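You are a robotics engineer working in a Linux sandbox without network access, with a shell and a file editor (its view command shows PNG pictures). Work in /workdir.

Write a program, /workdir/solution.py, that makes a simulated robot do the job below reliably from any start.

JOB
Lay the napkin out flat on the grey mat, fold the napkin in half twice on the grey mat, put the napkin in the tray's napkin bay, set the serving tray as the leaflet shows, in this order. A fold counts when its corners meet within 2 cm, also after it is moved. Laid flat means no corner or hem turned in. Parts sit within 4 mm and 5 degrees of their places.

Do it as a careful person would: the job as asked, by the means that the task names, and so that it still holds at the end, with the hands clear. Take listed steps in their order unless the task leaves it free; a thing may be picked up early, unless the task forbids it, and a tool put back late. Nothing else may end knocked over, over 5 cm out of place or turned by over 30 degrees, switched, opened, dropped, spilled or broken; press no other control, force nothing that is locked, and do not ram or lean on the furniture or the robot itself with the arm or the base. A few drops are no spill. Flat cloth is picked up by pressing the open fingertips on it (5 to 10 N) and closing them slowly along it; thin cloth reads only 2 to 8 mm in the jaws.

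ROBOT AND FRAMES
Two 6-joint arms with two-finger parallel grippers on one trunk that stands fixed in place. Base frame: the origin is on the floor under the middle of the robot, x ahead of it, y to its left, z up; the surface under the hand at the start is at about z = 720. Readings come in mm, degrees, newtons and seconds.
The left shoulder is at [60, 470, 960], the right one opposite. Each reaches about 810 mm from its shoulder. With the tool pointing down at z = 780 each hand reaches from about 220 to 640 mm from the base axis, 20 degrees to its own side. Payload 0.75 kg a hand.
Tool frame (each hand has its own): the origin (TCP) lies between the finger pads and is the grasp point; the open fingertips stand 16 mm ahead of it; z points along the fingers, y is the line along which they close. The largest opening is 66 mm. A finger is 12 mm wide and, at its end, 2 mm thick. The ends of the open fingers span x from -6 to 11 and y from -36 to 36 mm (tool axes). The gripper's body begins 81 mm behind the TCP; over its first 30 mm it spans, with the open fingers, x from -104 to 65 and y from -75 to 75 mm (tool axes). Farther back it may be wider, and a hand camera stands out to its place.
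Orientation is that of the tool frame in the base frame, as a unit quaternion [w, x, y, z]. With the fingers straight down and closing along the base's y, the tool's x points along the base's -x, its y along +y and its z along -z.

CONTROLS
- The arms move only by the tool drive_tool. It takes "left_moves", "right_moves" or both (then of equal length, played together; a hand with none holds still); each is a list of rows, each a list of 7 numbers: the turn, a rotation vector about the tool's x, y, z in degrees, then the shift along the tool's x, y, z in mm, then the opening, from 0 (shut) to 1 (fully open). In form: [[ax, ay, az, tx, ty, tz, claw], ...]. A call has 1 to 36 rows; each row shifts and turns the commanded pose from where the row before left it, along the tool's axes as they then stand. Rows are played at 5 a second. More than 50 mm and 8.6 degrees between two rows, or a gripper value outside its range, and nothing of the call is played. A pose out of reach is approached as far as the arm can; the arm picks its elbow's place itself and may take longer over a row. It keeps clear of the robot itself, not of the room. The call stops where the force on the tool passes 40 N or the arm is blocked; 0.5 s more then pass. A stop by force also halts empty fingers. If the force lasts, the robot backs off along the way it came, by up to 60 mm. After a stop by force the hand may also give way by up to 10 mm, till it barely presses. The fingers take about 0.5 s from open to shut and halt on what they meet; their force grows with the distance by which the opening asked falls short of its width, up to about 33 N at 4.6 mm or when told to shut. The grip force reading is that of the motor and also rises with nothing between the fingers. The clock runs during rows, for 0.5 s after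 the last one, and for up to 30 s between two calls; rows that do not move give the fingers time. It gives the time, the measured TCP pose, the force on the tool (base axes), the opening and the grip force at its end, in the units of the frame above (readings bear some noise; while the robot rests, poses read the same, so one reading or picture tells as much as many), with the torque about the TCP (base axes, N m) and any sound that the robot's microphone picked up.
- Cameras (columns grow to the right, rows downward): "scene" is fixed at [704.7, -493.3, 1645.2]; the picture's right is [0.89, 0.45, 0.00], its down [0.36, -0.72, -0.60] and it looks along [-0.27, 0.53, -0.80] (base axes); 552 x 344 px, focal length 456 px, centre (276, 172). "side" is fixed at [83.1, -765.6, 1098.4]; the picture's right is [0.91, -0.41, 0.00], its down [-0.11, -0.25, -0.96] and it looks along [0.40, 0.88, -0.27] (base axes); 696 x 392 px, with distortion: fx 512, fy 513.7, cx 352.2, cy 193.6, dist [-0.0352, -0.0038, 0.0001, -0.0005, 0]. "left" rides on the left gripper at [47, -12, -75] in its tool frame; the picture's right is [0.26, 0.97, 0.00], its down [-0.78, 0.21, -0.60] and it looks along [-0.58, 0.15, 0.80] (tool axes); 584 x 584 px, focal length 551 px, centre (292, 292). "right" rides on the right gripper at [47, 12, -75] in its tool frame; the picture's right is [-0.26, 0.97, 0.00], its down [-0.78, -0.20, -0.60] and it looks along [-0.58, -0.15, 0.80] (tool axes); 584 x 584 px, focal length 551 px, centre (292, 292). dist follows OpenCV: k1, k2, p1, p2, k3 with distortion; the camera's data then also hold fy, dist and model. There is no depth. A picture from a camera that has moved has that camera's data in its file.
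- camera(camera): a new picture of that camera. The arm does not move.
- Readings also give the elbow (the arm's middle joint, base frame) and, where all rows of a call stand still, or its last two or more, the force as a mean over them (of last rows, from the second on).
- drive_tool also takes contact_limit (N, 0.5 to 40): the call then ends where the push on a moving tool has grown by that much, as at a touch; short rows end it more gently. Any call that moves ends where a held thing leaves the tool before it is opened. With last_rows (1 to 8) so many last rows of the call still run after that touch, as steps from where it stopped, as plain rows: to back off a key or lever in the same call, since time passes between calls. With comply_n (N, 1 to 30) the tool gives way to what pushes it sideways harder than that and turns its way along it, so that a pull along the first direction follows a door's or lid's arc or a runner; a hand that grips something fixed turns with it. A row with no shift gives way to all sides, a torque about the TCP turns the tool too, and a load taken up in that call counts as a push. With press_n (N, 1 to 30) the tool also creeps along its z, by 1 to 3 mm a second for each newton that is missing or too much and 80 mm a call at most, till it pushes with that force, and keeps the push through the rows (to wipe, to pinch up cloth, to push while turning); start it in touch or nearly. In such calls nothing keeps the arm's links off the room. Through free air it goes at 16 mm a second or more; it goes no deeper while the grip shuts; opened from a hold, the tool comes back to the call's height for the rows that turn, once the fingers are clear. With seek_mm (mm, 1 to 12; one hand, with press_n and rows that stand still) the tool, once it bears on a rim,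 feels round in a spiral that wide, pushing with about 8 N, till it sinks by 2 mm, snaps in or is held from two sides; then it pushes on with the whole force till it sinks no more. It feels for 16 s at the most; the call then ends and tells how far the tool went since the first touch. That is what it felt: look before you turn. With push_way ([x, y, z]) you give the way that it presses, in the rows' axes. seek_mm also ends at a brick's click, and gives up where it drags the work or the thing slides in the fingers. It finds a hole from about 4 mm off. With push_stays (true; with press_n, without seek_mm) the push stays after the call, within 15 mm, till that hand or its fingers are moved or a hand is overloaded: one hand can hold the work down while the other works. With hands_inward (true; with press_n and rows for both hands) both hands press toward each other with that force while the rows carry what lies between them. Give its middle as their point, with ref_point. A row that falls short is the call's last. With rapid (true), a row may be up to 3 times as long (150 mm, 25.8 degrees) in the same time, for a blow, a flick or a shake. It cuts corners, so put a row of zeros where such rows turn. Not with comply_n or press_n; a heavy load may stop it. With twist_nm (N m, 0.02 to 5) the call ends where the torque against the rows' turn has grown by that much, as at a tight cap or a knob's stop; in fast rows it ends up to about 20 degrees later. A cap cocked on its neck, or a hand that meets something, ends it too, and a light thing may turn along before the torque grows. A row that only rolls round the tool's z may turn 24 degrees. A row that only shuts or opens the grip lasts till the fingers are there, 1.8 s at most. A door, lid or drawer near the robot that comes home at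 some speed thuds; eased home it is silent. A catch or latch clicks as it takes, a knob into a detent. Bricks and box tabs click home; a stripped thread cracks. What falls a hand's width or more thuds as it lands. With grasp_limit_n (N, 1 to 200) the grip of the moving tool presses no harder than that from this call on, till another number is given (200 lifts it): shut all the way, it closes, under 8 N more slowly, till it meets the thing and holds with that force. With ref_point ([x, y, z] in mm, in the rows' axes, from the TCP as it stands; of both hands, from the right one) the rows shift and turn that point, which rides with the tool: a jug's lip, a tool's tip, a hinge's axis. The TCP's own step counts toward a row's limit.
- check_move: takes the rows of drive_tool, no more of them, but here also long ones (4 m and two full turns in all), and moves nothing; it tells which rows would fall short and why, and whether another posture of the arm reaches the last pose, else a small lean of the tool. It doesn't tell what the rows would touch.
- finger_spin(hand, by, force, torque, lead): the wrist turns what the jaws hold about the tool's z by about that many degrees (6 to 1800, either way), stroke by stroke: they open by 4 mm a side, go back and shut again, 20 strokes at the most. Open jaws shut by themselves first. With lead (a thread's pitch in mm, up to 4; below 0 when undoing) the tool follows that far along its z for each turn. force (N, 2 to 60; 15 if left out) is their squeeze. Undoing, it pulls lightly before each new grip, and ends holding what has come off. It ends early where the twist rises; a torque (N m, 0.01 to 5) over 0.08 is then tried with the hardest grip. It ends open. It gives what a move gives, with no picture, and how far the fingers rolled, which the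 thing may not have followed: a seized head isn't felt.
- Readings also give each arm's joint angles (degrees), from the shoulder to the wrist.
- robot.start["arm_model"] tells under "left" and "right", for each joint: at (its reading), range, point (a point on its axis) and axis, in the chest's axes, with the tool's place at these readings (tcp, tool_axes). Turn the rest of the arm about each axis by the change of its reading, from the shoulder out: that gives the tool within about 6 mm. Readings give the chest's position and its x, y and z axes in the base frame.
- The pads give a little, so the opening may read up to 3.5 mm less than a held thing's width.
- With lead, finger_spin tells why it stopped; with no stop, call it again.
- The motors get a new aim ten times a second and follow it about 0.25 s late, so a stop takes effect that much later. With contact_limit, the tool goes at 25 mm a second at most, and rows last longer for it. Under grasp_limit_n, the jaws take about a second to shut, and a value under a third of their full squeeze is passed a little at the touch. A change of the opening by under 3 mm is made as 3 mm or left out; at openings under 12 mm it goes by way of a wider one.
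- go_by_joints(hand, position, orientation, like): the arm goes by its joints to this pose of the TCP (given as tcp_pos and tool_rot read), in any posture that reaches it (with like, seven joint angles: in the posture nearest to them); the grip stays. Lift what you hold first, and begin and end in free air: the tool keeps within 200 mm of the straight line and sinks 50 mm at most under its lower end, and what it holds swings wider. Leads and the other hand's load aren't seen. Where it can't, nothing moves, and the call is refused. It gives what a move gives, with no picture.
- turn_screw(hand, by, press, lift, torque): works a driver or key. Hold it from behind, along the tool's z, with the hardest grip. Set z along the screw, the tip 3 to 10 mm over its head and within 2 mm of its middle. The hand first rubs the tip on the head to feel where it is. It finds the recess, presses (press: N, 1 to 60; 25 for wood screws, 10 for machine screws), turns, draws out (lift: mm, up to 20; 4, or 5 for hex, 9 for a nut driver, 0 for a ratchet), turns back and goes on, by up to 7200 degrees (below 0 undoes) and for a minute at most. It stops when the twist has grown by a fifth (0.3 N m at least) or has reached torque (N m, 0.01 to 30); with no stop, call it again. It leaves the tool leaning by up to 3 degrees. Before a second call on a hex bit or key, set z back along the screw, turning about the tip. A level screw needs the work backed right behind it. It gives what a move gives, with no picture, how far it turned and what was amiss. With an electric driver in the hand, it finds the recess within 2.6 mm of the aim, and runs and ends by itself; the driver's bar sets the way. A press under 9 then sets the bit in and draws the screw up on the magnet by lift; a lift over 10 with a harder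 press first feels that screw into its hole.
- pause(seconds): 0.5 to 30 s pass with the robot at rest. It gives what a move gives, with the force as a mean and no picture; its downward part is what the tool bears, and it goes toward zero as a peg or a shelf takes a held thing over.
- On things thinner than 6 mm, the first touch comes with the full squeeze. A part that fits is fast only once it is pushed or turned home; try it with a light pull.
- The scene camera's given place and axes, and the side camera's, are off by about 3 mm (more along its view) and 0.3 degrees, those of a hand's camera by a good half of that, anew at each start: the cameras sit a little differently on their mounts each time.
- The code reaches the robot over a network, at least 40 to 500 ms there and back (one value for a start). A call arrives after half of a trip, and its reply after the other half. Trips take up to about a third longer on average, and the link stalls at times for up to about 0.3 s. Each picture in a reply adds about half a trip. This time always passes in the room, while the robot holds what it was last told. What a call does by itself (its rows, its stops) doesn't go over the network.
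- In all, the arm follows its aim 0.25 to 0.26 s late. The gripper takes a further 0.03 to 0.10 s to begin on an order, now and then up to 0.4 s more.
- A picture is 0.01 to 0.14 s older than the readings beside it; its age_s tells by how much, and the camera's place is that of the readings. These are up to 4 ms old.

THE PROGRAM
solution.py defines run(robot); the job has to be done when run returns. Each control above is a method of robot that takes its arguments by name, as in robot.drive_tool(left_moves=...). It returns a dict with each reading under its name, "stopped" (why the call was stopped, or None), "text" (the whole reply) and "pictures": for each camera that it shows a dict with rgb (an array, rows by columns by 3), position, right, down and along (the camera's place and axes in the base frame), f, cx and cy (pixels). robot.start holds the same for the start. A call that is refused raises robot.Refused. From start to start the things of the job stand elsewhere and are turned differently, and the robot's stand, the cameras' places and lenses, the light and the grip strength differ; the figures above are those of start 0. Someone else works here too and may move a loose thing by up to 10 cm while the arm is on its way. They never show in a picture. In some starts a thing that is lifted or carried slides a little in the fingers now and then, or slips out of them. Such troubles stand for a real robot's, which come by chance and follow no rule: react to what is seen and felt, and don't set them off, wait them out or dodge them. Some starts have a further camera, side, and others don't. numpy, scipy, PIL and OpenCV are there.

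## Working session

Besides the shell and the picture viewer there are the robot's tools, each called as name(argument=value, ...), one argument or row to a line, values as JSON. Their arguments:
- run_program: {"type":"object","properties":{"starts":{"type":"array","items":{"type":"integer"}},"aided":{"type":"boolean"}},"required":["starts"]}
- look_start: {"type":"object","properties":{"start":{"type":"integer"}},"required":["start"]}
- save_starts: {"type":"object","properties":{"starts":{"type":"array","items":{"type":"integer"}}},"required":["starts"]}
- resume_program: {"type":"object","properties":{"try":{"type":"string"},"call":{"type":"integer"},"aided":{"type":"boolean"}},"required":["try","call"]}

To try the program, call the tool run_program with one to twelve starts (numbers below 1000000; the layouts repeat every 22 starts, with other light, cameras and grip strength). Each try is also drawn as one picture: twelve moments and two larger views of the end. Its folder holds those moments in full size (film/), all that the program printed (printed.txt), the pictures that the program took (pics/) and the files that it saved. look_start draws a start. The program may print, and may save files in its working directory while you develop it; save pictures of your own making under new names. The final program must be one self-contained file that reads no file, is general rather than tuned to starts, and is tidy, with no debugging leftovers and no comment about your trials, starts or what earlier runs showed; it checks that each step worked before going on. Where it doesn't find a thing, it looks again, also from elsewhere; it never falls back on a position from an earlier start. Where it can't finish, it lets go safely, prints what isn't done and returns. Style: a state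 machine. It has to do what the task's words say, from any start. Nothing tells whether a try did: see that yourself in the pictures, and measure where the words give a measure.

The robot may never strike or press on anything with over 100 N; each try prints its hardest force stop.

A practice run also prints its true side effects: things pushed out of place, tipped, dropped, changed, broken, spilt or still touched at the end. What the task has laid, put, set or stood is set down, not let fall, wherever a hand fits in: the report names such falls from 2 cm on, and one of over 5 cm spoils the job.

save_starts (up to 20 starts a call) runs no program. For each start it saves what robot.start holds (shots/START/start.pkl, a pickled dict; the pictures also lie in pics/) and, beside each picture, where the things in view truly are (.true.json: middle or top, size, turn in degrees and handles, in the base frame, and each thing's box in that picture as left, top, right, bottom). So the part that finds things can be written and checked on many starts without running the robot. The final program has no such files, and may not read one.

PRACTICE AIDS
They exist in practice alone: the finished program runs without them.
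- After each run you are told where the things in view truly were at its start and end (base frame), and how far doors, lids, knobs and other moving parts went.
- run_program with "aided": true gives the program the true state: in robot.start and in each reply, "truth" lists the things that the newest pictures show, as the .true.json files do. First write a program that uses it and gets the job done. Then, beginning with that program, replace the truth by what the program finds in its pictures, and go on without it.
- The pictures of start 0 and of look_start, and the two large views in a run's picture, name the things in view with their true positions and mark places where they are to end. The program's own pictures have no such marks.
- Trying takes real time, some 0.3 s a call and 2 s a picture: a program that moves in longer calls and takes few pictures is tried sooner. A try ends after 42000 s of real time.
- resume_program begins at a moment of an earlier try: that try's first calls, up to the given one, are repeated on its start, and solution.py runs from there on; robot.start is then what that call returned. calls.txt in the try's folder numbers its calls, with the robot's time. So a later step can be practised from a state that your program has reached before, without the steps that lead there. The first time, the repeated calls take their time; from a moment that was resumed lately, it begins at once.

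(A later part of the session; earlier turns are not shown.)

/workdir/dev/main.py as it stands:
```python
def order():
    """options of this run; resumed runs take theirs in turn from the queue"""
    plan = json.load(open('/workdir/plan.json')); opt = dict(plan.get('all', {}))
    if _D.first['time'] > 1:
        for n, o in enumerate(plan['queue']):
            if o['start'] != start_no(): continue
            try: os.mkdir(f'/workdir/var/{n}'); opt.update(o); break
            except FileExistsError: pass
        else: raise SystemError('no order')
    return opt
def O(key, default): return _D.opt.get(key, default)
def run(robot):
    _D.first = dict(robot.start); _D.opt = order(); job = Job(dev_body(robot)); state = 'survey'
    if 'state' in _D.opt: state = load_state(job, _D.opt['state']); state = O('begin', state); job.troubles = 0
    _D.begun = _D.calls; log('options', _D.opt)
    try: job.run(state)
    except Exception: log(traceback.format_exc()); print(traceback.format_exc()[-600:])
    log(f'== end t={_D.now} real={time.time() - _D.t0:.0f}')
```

```bash
cd /workdir && wc -l src/*.py dev/main.py && cat src/a_core.py
```

```text
   623 src/a_core.py
    71 src/b_calib.py
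    98 src/c_plan.py
   160 src/d_cloth_sight.py
   107 src/e_part_sight.py
   476 src/f_cloth.py
   371 src/g_parts.py
    95 src/h_job.py
    98 src/z_dev.py
    18 dev/main.py
  2117 total
"""Lay out and fold a napkin, put it in the tray's bay and set the condiment tray.

Lengths are in mm and angles in degrees; places are in the robot's base frame.
"""
import warnings

import cv2
import numpy as np
from scipy import ndimage
from scipy.optimize import least_squares
from scipy.spatial.transform import Rotation

TABLE = 720.0
UP = np.array([0.0, 0.0, 1.0])


class Trouble(Exception):
    """A step did not work out."""


# ---------------------------------------------------------------- geometry

def turn(*vector):
    return Rotation.from_rotvec(np.ravel(vector), degrees=True).as_matrix()


def turn_vector(matrix):
    return Rotation.from_matrix(matrix).as_rotvec(degrees=True)


def turn_between(a, b):
    axis = np.cross(a, b)
    return turn(unit(axis) * np.degrees(np.arctan2(norm(axis), np.dot(a, b))))


def norm(v):
    return np.linalg.norm(v, axis=-1)


def unit(v):
    v = np.asarray(v, float)
    return v / np.maximum(norm(v), 1e-9)[..., None]


def heading(angle):
    return np.array([np.cos(np.radians(angle)), np.sin(np.radians(angle)), 0.0])


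def bearing(v):
    return np.degrees(np.arctan2(v[1], v[0]))


def wrap(angle, period=360.0):
    return (angle + period / 2) % period - period / 2


def at(p, z):
    return np.array([p[0], p[1], z], float)


def ease(t):
    return t * t * (3 - 2 * t)


# -------------------------------------------------------------------- arms

JAW = 66.0          # widest opening
TIP = 16.0          # the fingertips stand this far ahead of the TCP
ROLL = 168.0        # the wrist rolls this far either way
FINGERS_DOWN = np.diag([-1.0, 1.0, -1.0])
CAMERA_PLACE, CAMERA_SIGHT = np.array([47.0, -12.0, -75.0]), np.array([-0.58, 0.15, 0.80])


def facing(yaw, lean=0.0, side=0.0):
    """Tool axes with the fingers down and closing across yaw, then leaning toward it and to its left."""
    return turn(0, 0, yaw) @ turn(side, -lean, 0) @ FINGERS_DOWN


class Arm:
    """Kinematics of one arm, with the offsets between its motors and its links."""

    LINKS = np.array([[0, 0, 0], [60, 0, 300], [0, 0, 300], [0, 0, 0], [0, 0, 0], [0, 0, 200]], float)
    MOVING = [0, 1, 3, 4, 5, 6]
    GIVE = np.array([0, 1.75, 2.1, 0, 0, 0]) * 1e-4     # degrees for each N mm
    BENCH = np.array([208.0, 615.0, 836.0])     # a corner of the bench that the arms stand on
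    HAND = np.array([[-30, 0, -96, 44], [0, 0, -96, 38], [0, 0, -150, 14],
                     [0, 0, -200, 10], [0, 60, -96, 24], [0, -60, -96, 24]], float)  # balls round the hand: place in tool axes, radius

    def __init__(self, name, start):
        model = start["arm_model"][name]
        self.name, self.side = name, 1 if name == "left" else -1
        self.shoulder = np.array(model["point"][1]) + start["chest position"]
        s = model["axis"][0][2]
        self.axes = np.array([[0, 0, s], [0, 1, 0], [0, 1, 0], [0, 0, s], [0, 1, 0], [0, 0, s]], float)
        self.limits = np.array(model["range"])[self.MOVING]
        self.offsets = np.zeros(6)
        self.mount = np.zeros(6)
        self.lag, self.slack = np.zeros(6), np.zeros(6)
        self.read(start)
        self.command = self.read_pose
        self.opening = min(self.width, JAW)

    def read(self, reply):
        w, x, y, z = reply[self.name + "_tool_rot"]
        self.read_pose = (np.array(reply[self.name + "_tcp_pos"]), Rotation.from_quat([x, y, z, w]).as_matrix())
        self.joints = np.array(reply[self.name + "_joint angles"])[self.MOVING]
        self.width = reply[self.name + "_grip_width"]
        self.force = np.array(reply.get(self.name + "_mean force", reply[self.name + "_force"]))

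    def chain(self, q):
        """The tool's pose, and each joint's axis and place."""
        p, R, axes, places = self.shoulder, np.eye(3), [], []
        for axis, link, angle in zip(self.axes, self.LINKS, q):
            axes.append(R @ axis)
            places.append(p)
            R = R @ turn(axis * angle)
            p = p + R @ link
        return p, R, np.array(axes), np.array(places)

    def solve(self, p, R, near=np.zeros(6)):
        """Joint angles for a pose, elbow up and forearm rolled as in near; None if it is too far or too near."""
        wrist = p - R @ self.LINKS[5] - self.shoulder
        upper, fore, far = norm(self.LINKS[1]), norm(self.LINKS[2]), norm(wrist)
        if not 60 < far < upper + fore - 2:
            return None
        crank = np.degrees(np.arctan2(self.LINKS[1, 0], self.LINKS[1, 2]))
        lean = np.degrees(np.arctan2(norm(wrist[:2]), wrist[2])
                          - np.arccos((upper ** 2 + far ** 2 - fore ** 2) / (2 * upper * far)))
        bend = np.degrees(np.arccos((far ** 2 - upper ** 2 - fore ** 2) / (2 * upper * fore)))
        rest = (turn(0, 0, bearing(wrist)) @ turn(0, lean + bend, 0)).T @ R
        s = self.axes[0, 2]
        roll = s * near[3] + wrap(bearing(rest[:, 2]) - s * near[3], 180)
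        rest = turn(0, 0, -roll) @ rest
        pitch = np.degrees(np.arctan2(rest[0, 2], rest[2, 2]))
        spin = bearing((turn(0, -pitch, 0) @ rest)[:, 0])
        return np.array([s * bearing(wrist), lean - crank, bend + crank, s * roll, pitch, s * spin])

    def posture(self, p, R):
        """The joint angles for a pose close to the present one."""
        q = self.solve(p, R, self.joints)
        if q is None:
            raise Trouble(f"the {self.name} hand cannot reach {np.round(p)}")
        return q

    def reaches(self, p, R, spare=1.0):
        q, margin = self.solve(p, R), spare * np.array([2, 2, 2, 5, 5, 5])
        if q is None or not 23 + margin[2] < q[2] < 155 - margin[2]:
            return False
        hand = p + self.HAND[:, :3] @ R.T
        if np.any(norm(np.maximum(np.abs(hand) - self.BENCH, 0)) < self.HAND[:, 3] + 4 * spare) or p[0] < 190 and p[2] < 880:
            return False
        q = q - self.offsets
        return bool(np.all(q > self.limits[:, 0] + margin) and np.all(q < self.limits[:, 1] - margin))

    def line(self, first, p, R):
        """Joint angles that take the TCP straight from a posture to a pose, without swinging the wrist over."""
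        last = self.solve(p, R)
        if last is None:
            raise Trouble(f"the {self.name} hand cannot reach {np.round(p)}")
        ends = np.array([[*place, *self.stance(place, axes)] for place, axes in (self.chain(first)[:2], (p, R))])
        keys = np.linspace(*ends, 13)
        try:
            q = [first]
            for key in keys[1:-1]:
                q.append(self.solve(key[:3], self.nearest_attitude(key[:3], *key[3:], spare=0.0), q[-1]))
            q = np.array(q + [self.solve(p, R, q[-1])])
            steps = np.abs(np.diff(q[:, 3:], axis=0))
            if (steps.max() < 40 and np.abs(q[:, 3]).max() < 140 and np.abs(q[:, 5]).max() < 174
                    and steps[np.abs(q[1:, 4]) < 8, 0].sum() < 6):
                return q
        except Trouble:
            pass
        if abs(last[4]) < 3:
            last[3], last[5] = first[3], np.clip(last[3] + last[5] - first[3], -ROLL, ROLL)
        q = np.linspace(first, last, 13)
        share = np.concatenate([[0], np.cumsum(np.clip(np.abs(q[1:, 4] + q[:-1, 4]) / 2 - 6, 0.01, 15))])
        rolled = first[3] + (last[3] - first[3]) * share / share[-1]
        q[:, 3], q[:, 5] = rolled, np.clip(q[:, 5] + q[:, 3] - rolled, -174, 174)
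        for joints, key in zip(q[1:-1], keys[1:-1]):
            for _ in range(4):
                here, _, axes, places = self.chain(joints)
                step = np.linalg.lstsq(np.cross(axes[:3], here - places[:3]).T, key[:3] - here, rcond=0.05)[0]
                joints[:3] = np.clip(joints[:3] + np.clip(np.degrees(step), -15, 15), [-170, -100, 25], [170, 68, 153])
        return q

    def yielding(self, q, newtons):
        """How far beyond a posture the soft joints must be sent to press down that hard in it."""
        p, _, axes, places = self.chain(q)
        return (np.cross(p - places, -UP) * axes).sum(1) * self.GIVE * newtons

    def play(self, q):
        """How far friction holds each joint behind its aim; the shoulder's grows with its load."""
        return np.array([0.1, 0.07 + 0.0017 * norm((self.chain(q)[3][5] - self.shoulder)[:2]), 0.26, 0.1, 0.15, 0.1])

    def row(self, p, R, opening):
        """The row that moves the command on to a pose; slack keeps which way each joint was last pulled."""
        (last_p, last_R), self.command, self.opening = self.command, (p, R), opening
        before, after = self.solve(last_p, last_R, self.joints), self.solve(p, R, self.joints)
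        if before is not None and after is not None:
            self.slack = np.clip(self.slack + wrap(after - before) / self.play(after), -1, 1)
        return [float(v) for v in (*turn_vector(last_R.T @ R), *(last_R.T @ (p - last_p)), np.clip(opening / JAW, 0, 1))]

    def gauge(self):
        """Note how far the joints lag behind their aims; the hand must be free."""
        self.lag = self.posture(*self.command) - self.posture(*self.read_pose)

    def error(self, q, offsets=None):
        """The shift and turn that take a read pose to the true one."""
        p, R = self.chain(q)[:2]
        true_p, true_R = self.chain(q + (self.offsets if offsets is None else offsets))[:2]
        change = true_R @ R.T
        return true_p - change @ p, change

    @property
    def pose(self):
        shift, change = self.error(self.joints)
        return shift + change @ self.read_pose[0], change @ self.read_pose[1]

    @property
    def place(self):
        return self.pose[0]

    @property
    def tips(self):
        p, R = self.pose
        return p + R[:, 2] * TIP

    @property
    def holds(self):
        return self.opening == 0 and self.width > 0.25

    def azimuth(self, p):
        return bearing(np.asarray(p[:2]) - self.shoulder[:2])

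    def attitude(self, p, lean=0.0, roll=0.0, side=0.0):
        """Fingers down, rolled about themselves, then leaning away from the shoulder and to its left."""
        return facing(self.azimuth(p), lean, side) @ turn(0, 0, -roll)

    def stance(self, p, R):
        """The lean, roll and side that attitude() takes for this pose."""
        local = turn(0, 0, -self.azimuth(p)) @ R
        swing = turn_between(-UP, local[:, 2])
        side, back, _ = turn_vector(swing)
        return -back, bearing((swing.T @ local @ FINGERS_DOWN)[:, 0]), side

    def nearest_attitude(self, p, lean, roll, side=0.0, spare=1.0):
        """The attitude, with its lean changed as little as the arm's reach demands."""
        for change in sorted(range(-70, 71), key=abs):
            R = self.attitude(p, lean + change, roll, side)
            if self.reaches(p, R, spare):
                return R
        raise Trouble(f"the {self.name} hand cannot reach {np.round(p)}")

    def aim(self, p, lean=0.0, yaw=None, opening=None):
        """A stop for Body.go(); with the fingers down the camera looks toward yaw and they close across it."""
        return self.rolled(p, lean, 0.0 if yaw is None else np.clip(wrap(yaw - self.azimuth(p)), -ROLL, ROLL), opening)

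    def rolled(self, p, lean, roll, opening=None):
        p = np.asarray(p, float)
        return p, self.nearest_attitude(p, lean, roll), opening

    def handy(self, p, yaw):
        """Of yaw and its opposite, the one that rolls the wrist less."""
        return self.azimuth(p) + wrap(yaw - self.azimuth(p), 180)

    def poised(self, spot, R, opening=None):
        """A stop with the fingertips on a spot, leaning away from R as little as the reach demands."""
        out = np.cross(heading(self.azimuth(spot)), UP)
        for lean in sorted(range(-30, 61, 2), key=abs):
            axes = turn(out * lean) @ R
            if self.reaches(spot - axes[:, 2] * TIP, axes, 1.5):
                return spot - axes[:, 2] * TIP, axes, opening
        raise Trouble(f"the {self.name} hand cannot reach {np.round(spot)}")

    def standing(self, spot, yaw, lean=0.0):
        """Tool axes with both fingertips on a spot, closing across yaw and leaning as near to lean as may be."""
        for change in sorted(range(-44, 45, 2), key=abs):
            R = facing(yaw, lean + change)
            if all(self.reaches(spot - R[:, 2] * TIP + rise * UP, R, spare) for rise, spare in ((-24, 0), (0, 1.5), (50, 1.5))):
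                return R
        raise Trouble(f"the {self.name} hand cannot stand at {np.round(spot)}")

    def pointing(self, p, yaw, lean, opening=None):
        """A stop with the fingers as near to that yaw and lean as the reach allows."""
        ways = [(way, change) for way in np.linspace(yaw, self.azimuth(p), 6) for change in range(-30, 22, 3)]
        for way, change in sorted(ways, key=lambda option: abs(option[0] - yaw) + abs(option[1])):
            if self.reaches(p, facing(way, lean + change)):
                return p, facing(way, lean + change), opening
        raise Trouble(f"the {self.name} hand cannot reach {np.round(p)}")

    def within_reach(self, x, radius):
        """The spot on the table at that x and that far from the shoulder, toward the other arm."""
        across = np.sqrt(radius ** 2 - (x - self.shoulder[0]) ** 2)
        return np.array([x, self.shoulder[1] - self.side * across, TABLE])

    def overlooking(self, spot, height):
        """A stop from which the camera looks down at a spot, as steeply as the arm allows."""
        out = heading(self.azimuth(spot))
        ways = [(slant, share) for slant in range(0, 66, 3) for share in (1.0, 0.88, 0.76)]
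        for slant, share in sorted(ways, key=lambda way: way[0] - 200 * way[1]):
            stop = self.sighting(spot + height * share * (turn(np.cross(out, UP) * slant) @ UP), spot, bearing(out))
            if stop:
                return stop
        raise Trouble(f"the {self.name} camera cannot look at {np.round(spot)}")

    def sighting(self, eye, target, yaw=None):
        """A stop that puts the hand's camera at eye, looking at target; None if it is out of reach."""
        mirror = np.array([1, self.side, 1])
        way = unit(np.asarray(target, float) - eye)
        yaw = bearing(way) if yaw is None else yaw
        tilt = np.degrees(np.arctan2(way @ heading(yaw), -way[2]))
        R = facing(yaw, tilt - 36)
        R = turn_between(R @ (CAMERA_SIGHT * mirror), way) @ R
        p = eye - R @ (CAMERA_PLACE * mirror)
        return (p, R, JAW) if self.reaches(p, R) else None


# ---------------------------------------------------------------- pictures

FINGER_SHAPES = ([[0, 118], [135, 105], [132, 195], [0, 435]],
                 [[445, 245], [472, 192], [584, 255], [584, 584], [505, 584]])


class View:
    """A picture with its camera; a hand camera's place follows the arm's calibration."""

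    def __init__(self, name, picture, arm=None):
< truncated lines 340-350 >
...f, offsets, mount):
        p, R = self.given
        shift, change = self.arm.error(self.joints, offsets)
        return shift + change @ (p + R @ mount[3:]), change @ R @ turn(mount[:3])

    def locate(self):
        self.eye, self.axes = self.located(self.arm.offsets, self.arm.mount) if self.arm else self.given

    def project(self, points):
        """Pixel indices of points; those behind the camera land far outside."""
        c = (np.asarray(points, float) - self.eye) @ self.axes
        x = np.where(c[..., 2:] > 1, c[..., :2] / np.maximum(c[..., 2:], 1), 50.0)
        r2 = np.minimum((x ** 2).sum(-1, keepdims=True), 1.5)
        return x * (1 + self.bulge[0] * r2 + self.bulge[1] * r2 ** 2) * self.focal + self.centre - 0.5

    def own_rays(self, pixels):
        x = seen = (np.asarray(pixels, float) + 0.5 - self.centre) / self.focal
        for _ in range(4):
            r2 = (x ** 2).sum(-1, keepdims=True)
            x = seen / (1 + self.bulge[0] * r2 + self.bulge[1] * r2 ** 2)
        return unit(np.concatenate([x, np.ones_like(x[..., :1])], -1))

    def on_level(self, pixels, z):
        rays = self.own_rays(pixels) @ self.axes.T
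        return self.eye + rays * ((z - self.eye[2]) / np.minimum(rays[..., 2:], -1e-3))

    def shows(self, image, points):
        """What an image of this view holds at a grid of points; NaN where they are not seen."""
        image = image.astype(np.float32)
        image[self.free() == 0] = np.nan
        return cv2.remap(image, self.project(points).astype(np.float32), None, cv2.INTER_LINEAR,
                         borderValue=(np.nan,) * 3)

    def free(self):
        """The part of the picture that the open fingers leave free."""
        mask = np.ones(self.rgb.shape[:2], np.uint8)
        if self.arm:
            for shape in FINGER_SHAPES:
                cv2.fillPoly(mask, [np.array(shape)], 0)
            mask = cv2.erode(mask if self.name == "left" else mask[:, ::-1].copy(), np.ones((11, 11), np.uint8))
        return mask


# ------------------------------------------------------------------ motion

class Body:
    """Both arms and the cameras, moved in true poses."""

    ROW_MM, ROW_DEGREES, ROWS = 46.0, 7.9, 36

    def __init__(self, robot):
        self.robot = robot
        self.left, self.right = Arm("left", robot.start), Arm("right", robot.start)
        self.arms = (self.left, self.right)

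    def other(self, arm):
        return self.right if arm is self.left else self.left

    def take(self, reply):
        for arm in self.arms:
            arm.read(reply)
        return reply

    def view(self, camera):
        arm = camera if isinstance(camera, Arm) else None
        name = arm.name if arm else camera
        return View(name, self.robot.camera(camera=name)["pictures"][name], arm)

    def wait(self, seconds):
        self.take(self.robot.pause(seconds=seconds))

    def drive(self, aims, **options):
        """Play rows through the aims, {arm: [(place, axes, opening), ...]} as the motors read them.

        Returns why they were cut short, or None.
        """
        count = len(next(iter(aims.values())))
        for first in range(0, count, self.ROWS):
            moves = {arm.name + "_moves": [arm.row(*pose) for pose in poses[first:first + self.ROWS]] for arm, poses in aims.items()}
            reply = self.take(self.robot.drive_tool(**moves, **options))
            stopped = reply["stopped"] or next((key for key in reply if "out of reach" in key), None)
            if stopped:
                for arm in aims:
                    arm.command, arm.slack = arm.read_pose, np.zeros(6)
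                return stopped
        return None

    def follow(self, curves, speed=200.0, **options):
        """Move along curves, {arm: t -> (joint angles, opening)} with t from 0 to 1, at up to speed mm/s."""
        gaps = {}
        for arm, curve in curves.items():
            p, R = arm.chain(curve(0)[0] - arm.offsets)[:2]
            gaps[arm] = arm.command[0] - p, turn_vector(arm.command[1] @ R.T)

        def aims_at(arm, times):
            for t in times:
                q, opening = curves[arm](t)
                p, R = arm.chain(q - arm.offsets)[:2]
                left = max(0.0, 1 - 4 * t)
                yield p + gaps[arm][0] * left, turn(gaps[arm][1] * left) @ R, opening

        fine = np.linspace(0, 1, 61)
        effort = np.zeros(len(fine) - 1)
        for arm, curve in curves.items():
            poses = list(aims_at(arm, fine))
            effort = np.maximum(effort, np.abs(np.diff([curve(t)[0] for t in fine], axis=0)).max(1) / 14)
            effort = np.maximum(effort, [max(norm(b[0] - a[0]) / min(speed / 5, self.ROW_MM),
                                             norm(turn_vector(a[1].T @ b[1])) / self.ROW_DEGREES)
                                         for a, b in zip(poses, poses[1:])])
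        done = np.concatenate([[0], np.cumsum(effort + 1e-6)])
        ramp = 2 if done[-1] > 2 else 0
        for count in range(int(np.ceil(done[-1])) + ramp, 400):
            steps = np.minimum(np.minimum(np.arange(count) + 1, count - np.arange(count)), ramp + 1)
            times = np.interp(np.cumsum(steps) / steps.sum() * done[-1], done, fine)
            aims = {arm: list(aims_at(arm, times)) for arm in curves}
            if all(norm(b[0] - a[0]) < 49.5 and norm(turn_vector(a[1].T @ b[1])) < 8.5
                   for arm, poses in aims.items() for a, b in zip([arm.command] + poses, poses)):
                return self.drive(aims, **options)
        raise Trouble("no smooth way was found for the arm")

    def route(self, arm, *stops):
        """A curve from here through stops (place, axes, opening); None keeps a value."""
        joints, openings = [arm.joints + arm.offsets], [arm.opening]
        for p, R, opening in stops:
            if R is None:
                R = arm.nearest_attitude(p, *arm.stance(*arm.chain(joints[-1])[:2]))
            joints += list(arm.line(joints[-1], p, R)[1:])
            openings.append(openings[-1] if opening is None else opening)
        table = np.column_stack([joints, np.interp(np.linspace(0, 1, len(joints)), np.linspace(0, 1, len(openings)), openings)])

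        def curve(t):
            row = np.array([np.interp(t, np.linspace(0, 1, len(table)), column) for column in table.T])
            return row[:6], row[6]
        return curve

    def move(self, stops, **options):
        """Take arms through their stops, {arm: [stop, ...]}; a way that falls short is taken up again."""
        for _ in range(3):
            stopped = self.follow({arm: self.route(arm, *way) for arm, way in stops.items()}, **options)
            if not stopped:
                return
            if "out of reach" not in stopped:
                raise Trouble(stopped)
            stops = {arm: way[-1:] for arm, way in stops.items()}
        raise Trouble("an arm did not get where it was sent")

    def go(self, arm, *stops, **options):
        self.move({arm: stops}, **options)

    def go_both(self, left_stops, right_stops, **options):
        self.move({self.left: left_stops, self.right: right_stops}, **options)

    def grip(self, arm, opening, rows=1, **options):
        return self.drive({arm: [(*arm.command, w) for w in np.linspace(arm.opening, opening, rows + 1)[1:]]},
                          **options)

    def play_joints(self, arm, aims):
        """Send the motors through (joint angles, opening), in as many rows as that takes."""
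        poses = [(*arm.command, arm.opening)]
        for q, opening in aims:
            (last_p, last_R, last_opening), (p, R) = poses[-1], arm.chain(q - arm.offsets)[:2]
            twist = turn_vector(R @ last_R.T)
            for share in np.linspace(0, 1, 2 + int(max(norm(p - last_p) / self.ROW_MM, norm(twist) / self.ROW_DEGREES)))[1:]:
                poses.append((last_p + (p - last_p) * share, turn(twist * share) @ last_R, last_opening + (opening - last_opening) * share))
        return self.drive({arm: poses[1:]})

    def trace(self, arm, poses, newtons=0.0):
        """Take a free hand exactly through poses (place, axes): each joint is sent ahead by its play, the way it turns."""
        arm.gauge()
        last, pulled, aims = arm.solve(*arm.pose, arm.joints), arm.slack, []
        play = arm.play(last)
        sag = arm.lag - play * pulled
        for p, R in poses:
            q = arm.posture(p, R)
            moved = np.abs(q - last) > 0.12
            pulled, last = np.where(moved, np.sign(q - last), pulled), np.where(moved, q, last)
            arm.lag = sag + play * pulled
            aims.append((q + arm.yielding(q, newtons) + arm.lag, arm.opening))
        return self.play_joints(arm, aims)

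    def settle(self, arm, p, R=None, within=1.5, tries=3):
        """Work off what the soft joints lag behind a pose."""
        for _ in range(tries):
            here, axes = arm.pose
            twist = np.zeros(3) if R is None else turn_vector(R @ axes.T)
            if norm(p - here) < within and norm(twist) < within / 2:
                break
            step = (p - here) * min(1.0, 20 / max(norm(p - here), 1e-6))
            if self.drive({arm: [(arm.command[0] + step, turn(np.clip(twist, -3, 3)) @ arm.command[1], arm.opening)]}):
                break

    def bear(self, arm, poses, newtons):
        """Press the fingertips down through poses (place of the tips, axes, opening)."""
        postures = [(arm.posture(tips - R[:, 2] * TIP, R), opening) for tips, R, opening in poses]
        return self.play_joints(arm, [(q + arm.yielding(q, newtons) + arm.lag, opening) for q, opening in postures])

    def touch(self, arm, spot, R, opening, within=2.0):
        """Set the fingertips down on a spot; returns the spot at the height at which they met it."""
        over, miss = spot - R[:, 2] * TIP, np.zeros(3)
        self.go(arm, (over + 50 * UP, R, opening), (over + 20 * UP, R, opening), speed=160)
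        for tries_left in (2, 1, 0):
            for height in (14, 7):
                self.settle(arm, over + height * UP - miss, R, within=1.0, tries=1)
            if arm.tips[2] > spot[2] + 11:
                self.settle(arm, over + 7 * UP - miss, R, within=1.0, tries=1)
            arm.gauge()
            self.bear(arm, [(spot - miss + UP * z, R, opening) for z in (3, 0, 0)], 2)
            for _ in range(4):
                height = arm.tips[2]
                self.bear(arm, [(at(spot - miss, height), R, opening)], 4)
                if height - arm.tips[2] < 1.2:
                    break
            off = at(arm.tips - spot, 0)
            if not tries_left or abs(off @ R[:, 1]) < within and norm(off) < 2.5 * within:
                return at(spot - miss, arm.tips[2])
            miss = miss + 0.6 * off
            self.go(arm, (over + 30 * UP, R, opening))

    def lower(self, arm, poses):
        """Lower what the hand holds exactly along poses (place, axes), pressing lightly on what it meets."""
        first, R = poses[0]
        self.go(arm, (first + 17 * UP, R, None), speed=80)
        self.trace(arm, [(first + rise * UP, R) for rise in (13, 10)])
        log('      over', arm.place - first - 10 * UP)  #D
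        self.trace(arm, [(first + rise * UP, R) for rise in (6, 3)] + poses, 1.5)
        log('      down', arm.place - poses[-1][0], arm.force)  #D

    def push(self, arm, pushes):
        """Push straight down with growing force, and ease off."""
        tips, R = arm.tips, arm.pose[1]
        for newtons in pushes:
            self.bear(arm, [(at(tips, arm.tips[2] - 1), R, arm.opening)] * 2, newtons)
            log('      push', newtons, arm.tips - tips, arm.force)  #D
        self.bear(arm, [(at(tips, arm.tips[2]), R, arm.opening)], 0)

    def pinch(self, arm, spot, R, opening, newtons=5.0, within=2.0, ridge=None):
        """Gather flat cloth between the fingertips; two layers are first pushed up into a ridge that wide."""
        spot = self.touch(arm, spot, R, JAW if ridge else opening, within)
        if ridge:
            self.bear(arm, [(spot, R, width) for width in [JAW, *np.linspace(JAW, ridge, 10)]], newtons)
            hop = ((6, ridge), (12, ridge), (12, ridge), (12, opening), (12, opening), (6, opening))
            self.bear(arm, [(spot + UP * rise, R, width) for rise, width in hop], 0)
            nap('ridge')  #D
            self.bear(arm, [(spot, R, opening)] * 2, newtons)
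        widths = [opening, *np.linspace(opening, 0, 2 + int(opening / 5))]
        for _ in range(3):
            if not self.bear(arm, [(spot, R, width) for width in widths], newtons):
                break
            widths = np.linspace(arm.width, 0, 2 + int(arm.width / 5))
        for side in (1, -1, 1, -1) if ridge else ():
            if arm.width < 5:
                break
            # The ridge's flat top props the jaws apart until it is rocked over.
            log('   pinch w', arm.width, 'F jam')  #D
            rocked = [turn(R[:, 0] * side * angle) @ R for angle in (6, 12, 18, 24, 28, 28, 22, 15, 8, 0)]
            self.bear(arm, [(spot + 2 * UP, axes, 15 if k < 4 else 0) for k, axes in enumerate(rocked)], 2)
            log('   pinch w', arm.width, 'F rocked')  #D
            self.bear(arm, [(spot, R, width) for width in (4, 0, 0)], newtons)
        log('   pinch', spot, 'tips', arm.tips - spot, 'w', arm.width, 'F', arm.force)  #D
        if not arm.holds:
            self.let_go(arm)
            raise Trouble("the fingers gathered no cloth")

    def slide(self, arm, spot, goal, yaw, turned=0.0):
        """Press the open fingertips on cloth and take it along to the goal, on an arc if it is to turn."""
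        way, shares = at(goal - spot, 0), ease(np.linspace(0, 1, 4 + int(max(norm(goal - spot) / 18, abs(turned) / 3.5))))
        first, last = arm.standing(spot, yaw - turned / 2), arm.standing(goal, yaw + turned / 2)
        spot = self.touch(arm, spot, first, 40, within=6)
        chords = shares * np.sinc(shares * turned / 360) / np.sinc(turned / 360)
        self.bear(arm, [(spot + turn(0, 0, (t - 1) * turned / 2) @ way * chord, turn(turn_vector(last @ first.T) * t) @ first, 40)
                        for t, chord in zip(shares, chords)], 6)
        self.go(arm, (arm.place + 60 * UP, None, None))

    def smooth_out(self, arm, way):
        """Set pinched cloth down that way on, and stroke it flat with the opening fingers."""
        tips, R = arm.tips, arm.pose[1]
        spot, arm.lag = at(tips + way, TABLE), np.zeros(6)
        self.go(arm, (spot - way * 0.4 + 12 * UP - R[:, 2] * TIP, R, None), speed=80)
        self.bear(arm, [(spot, R, 0)], 1)
        self.bear(arm, [(spot, R, opening) for opening in (0, 14, 28, 42)], 3)
        self.go(arm, (arm.place + 90 * UP, None, None))

    def let_go(self, arm, back=(0, 0, 0)):
        """Open a little, so that the fingers take no cloth along, and rise."""
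        self.grip(arm, 24, 2)
        self.go(arm, (arm.place + back + 20 * UP, None, None), (arm.place + back + 90 * UP, None, JAW), speed=140)
```

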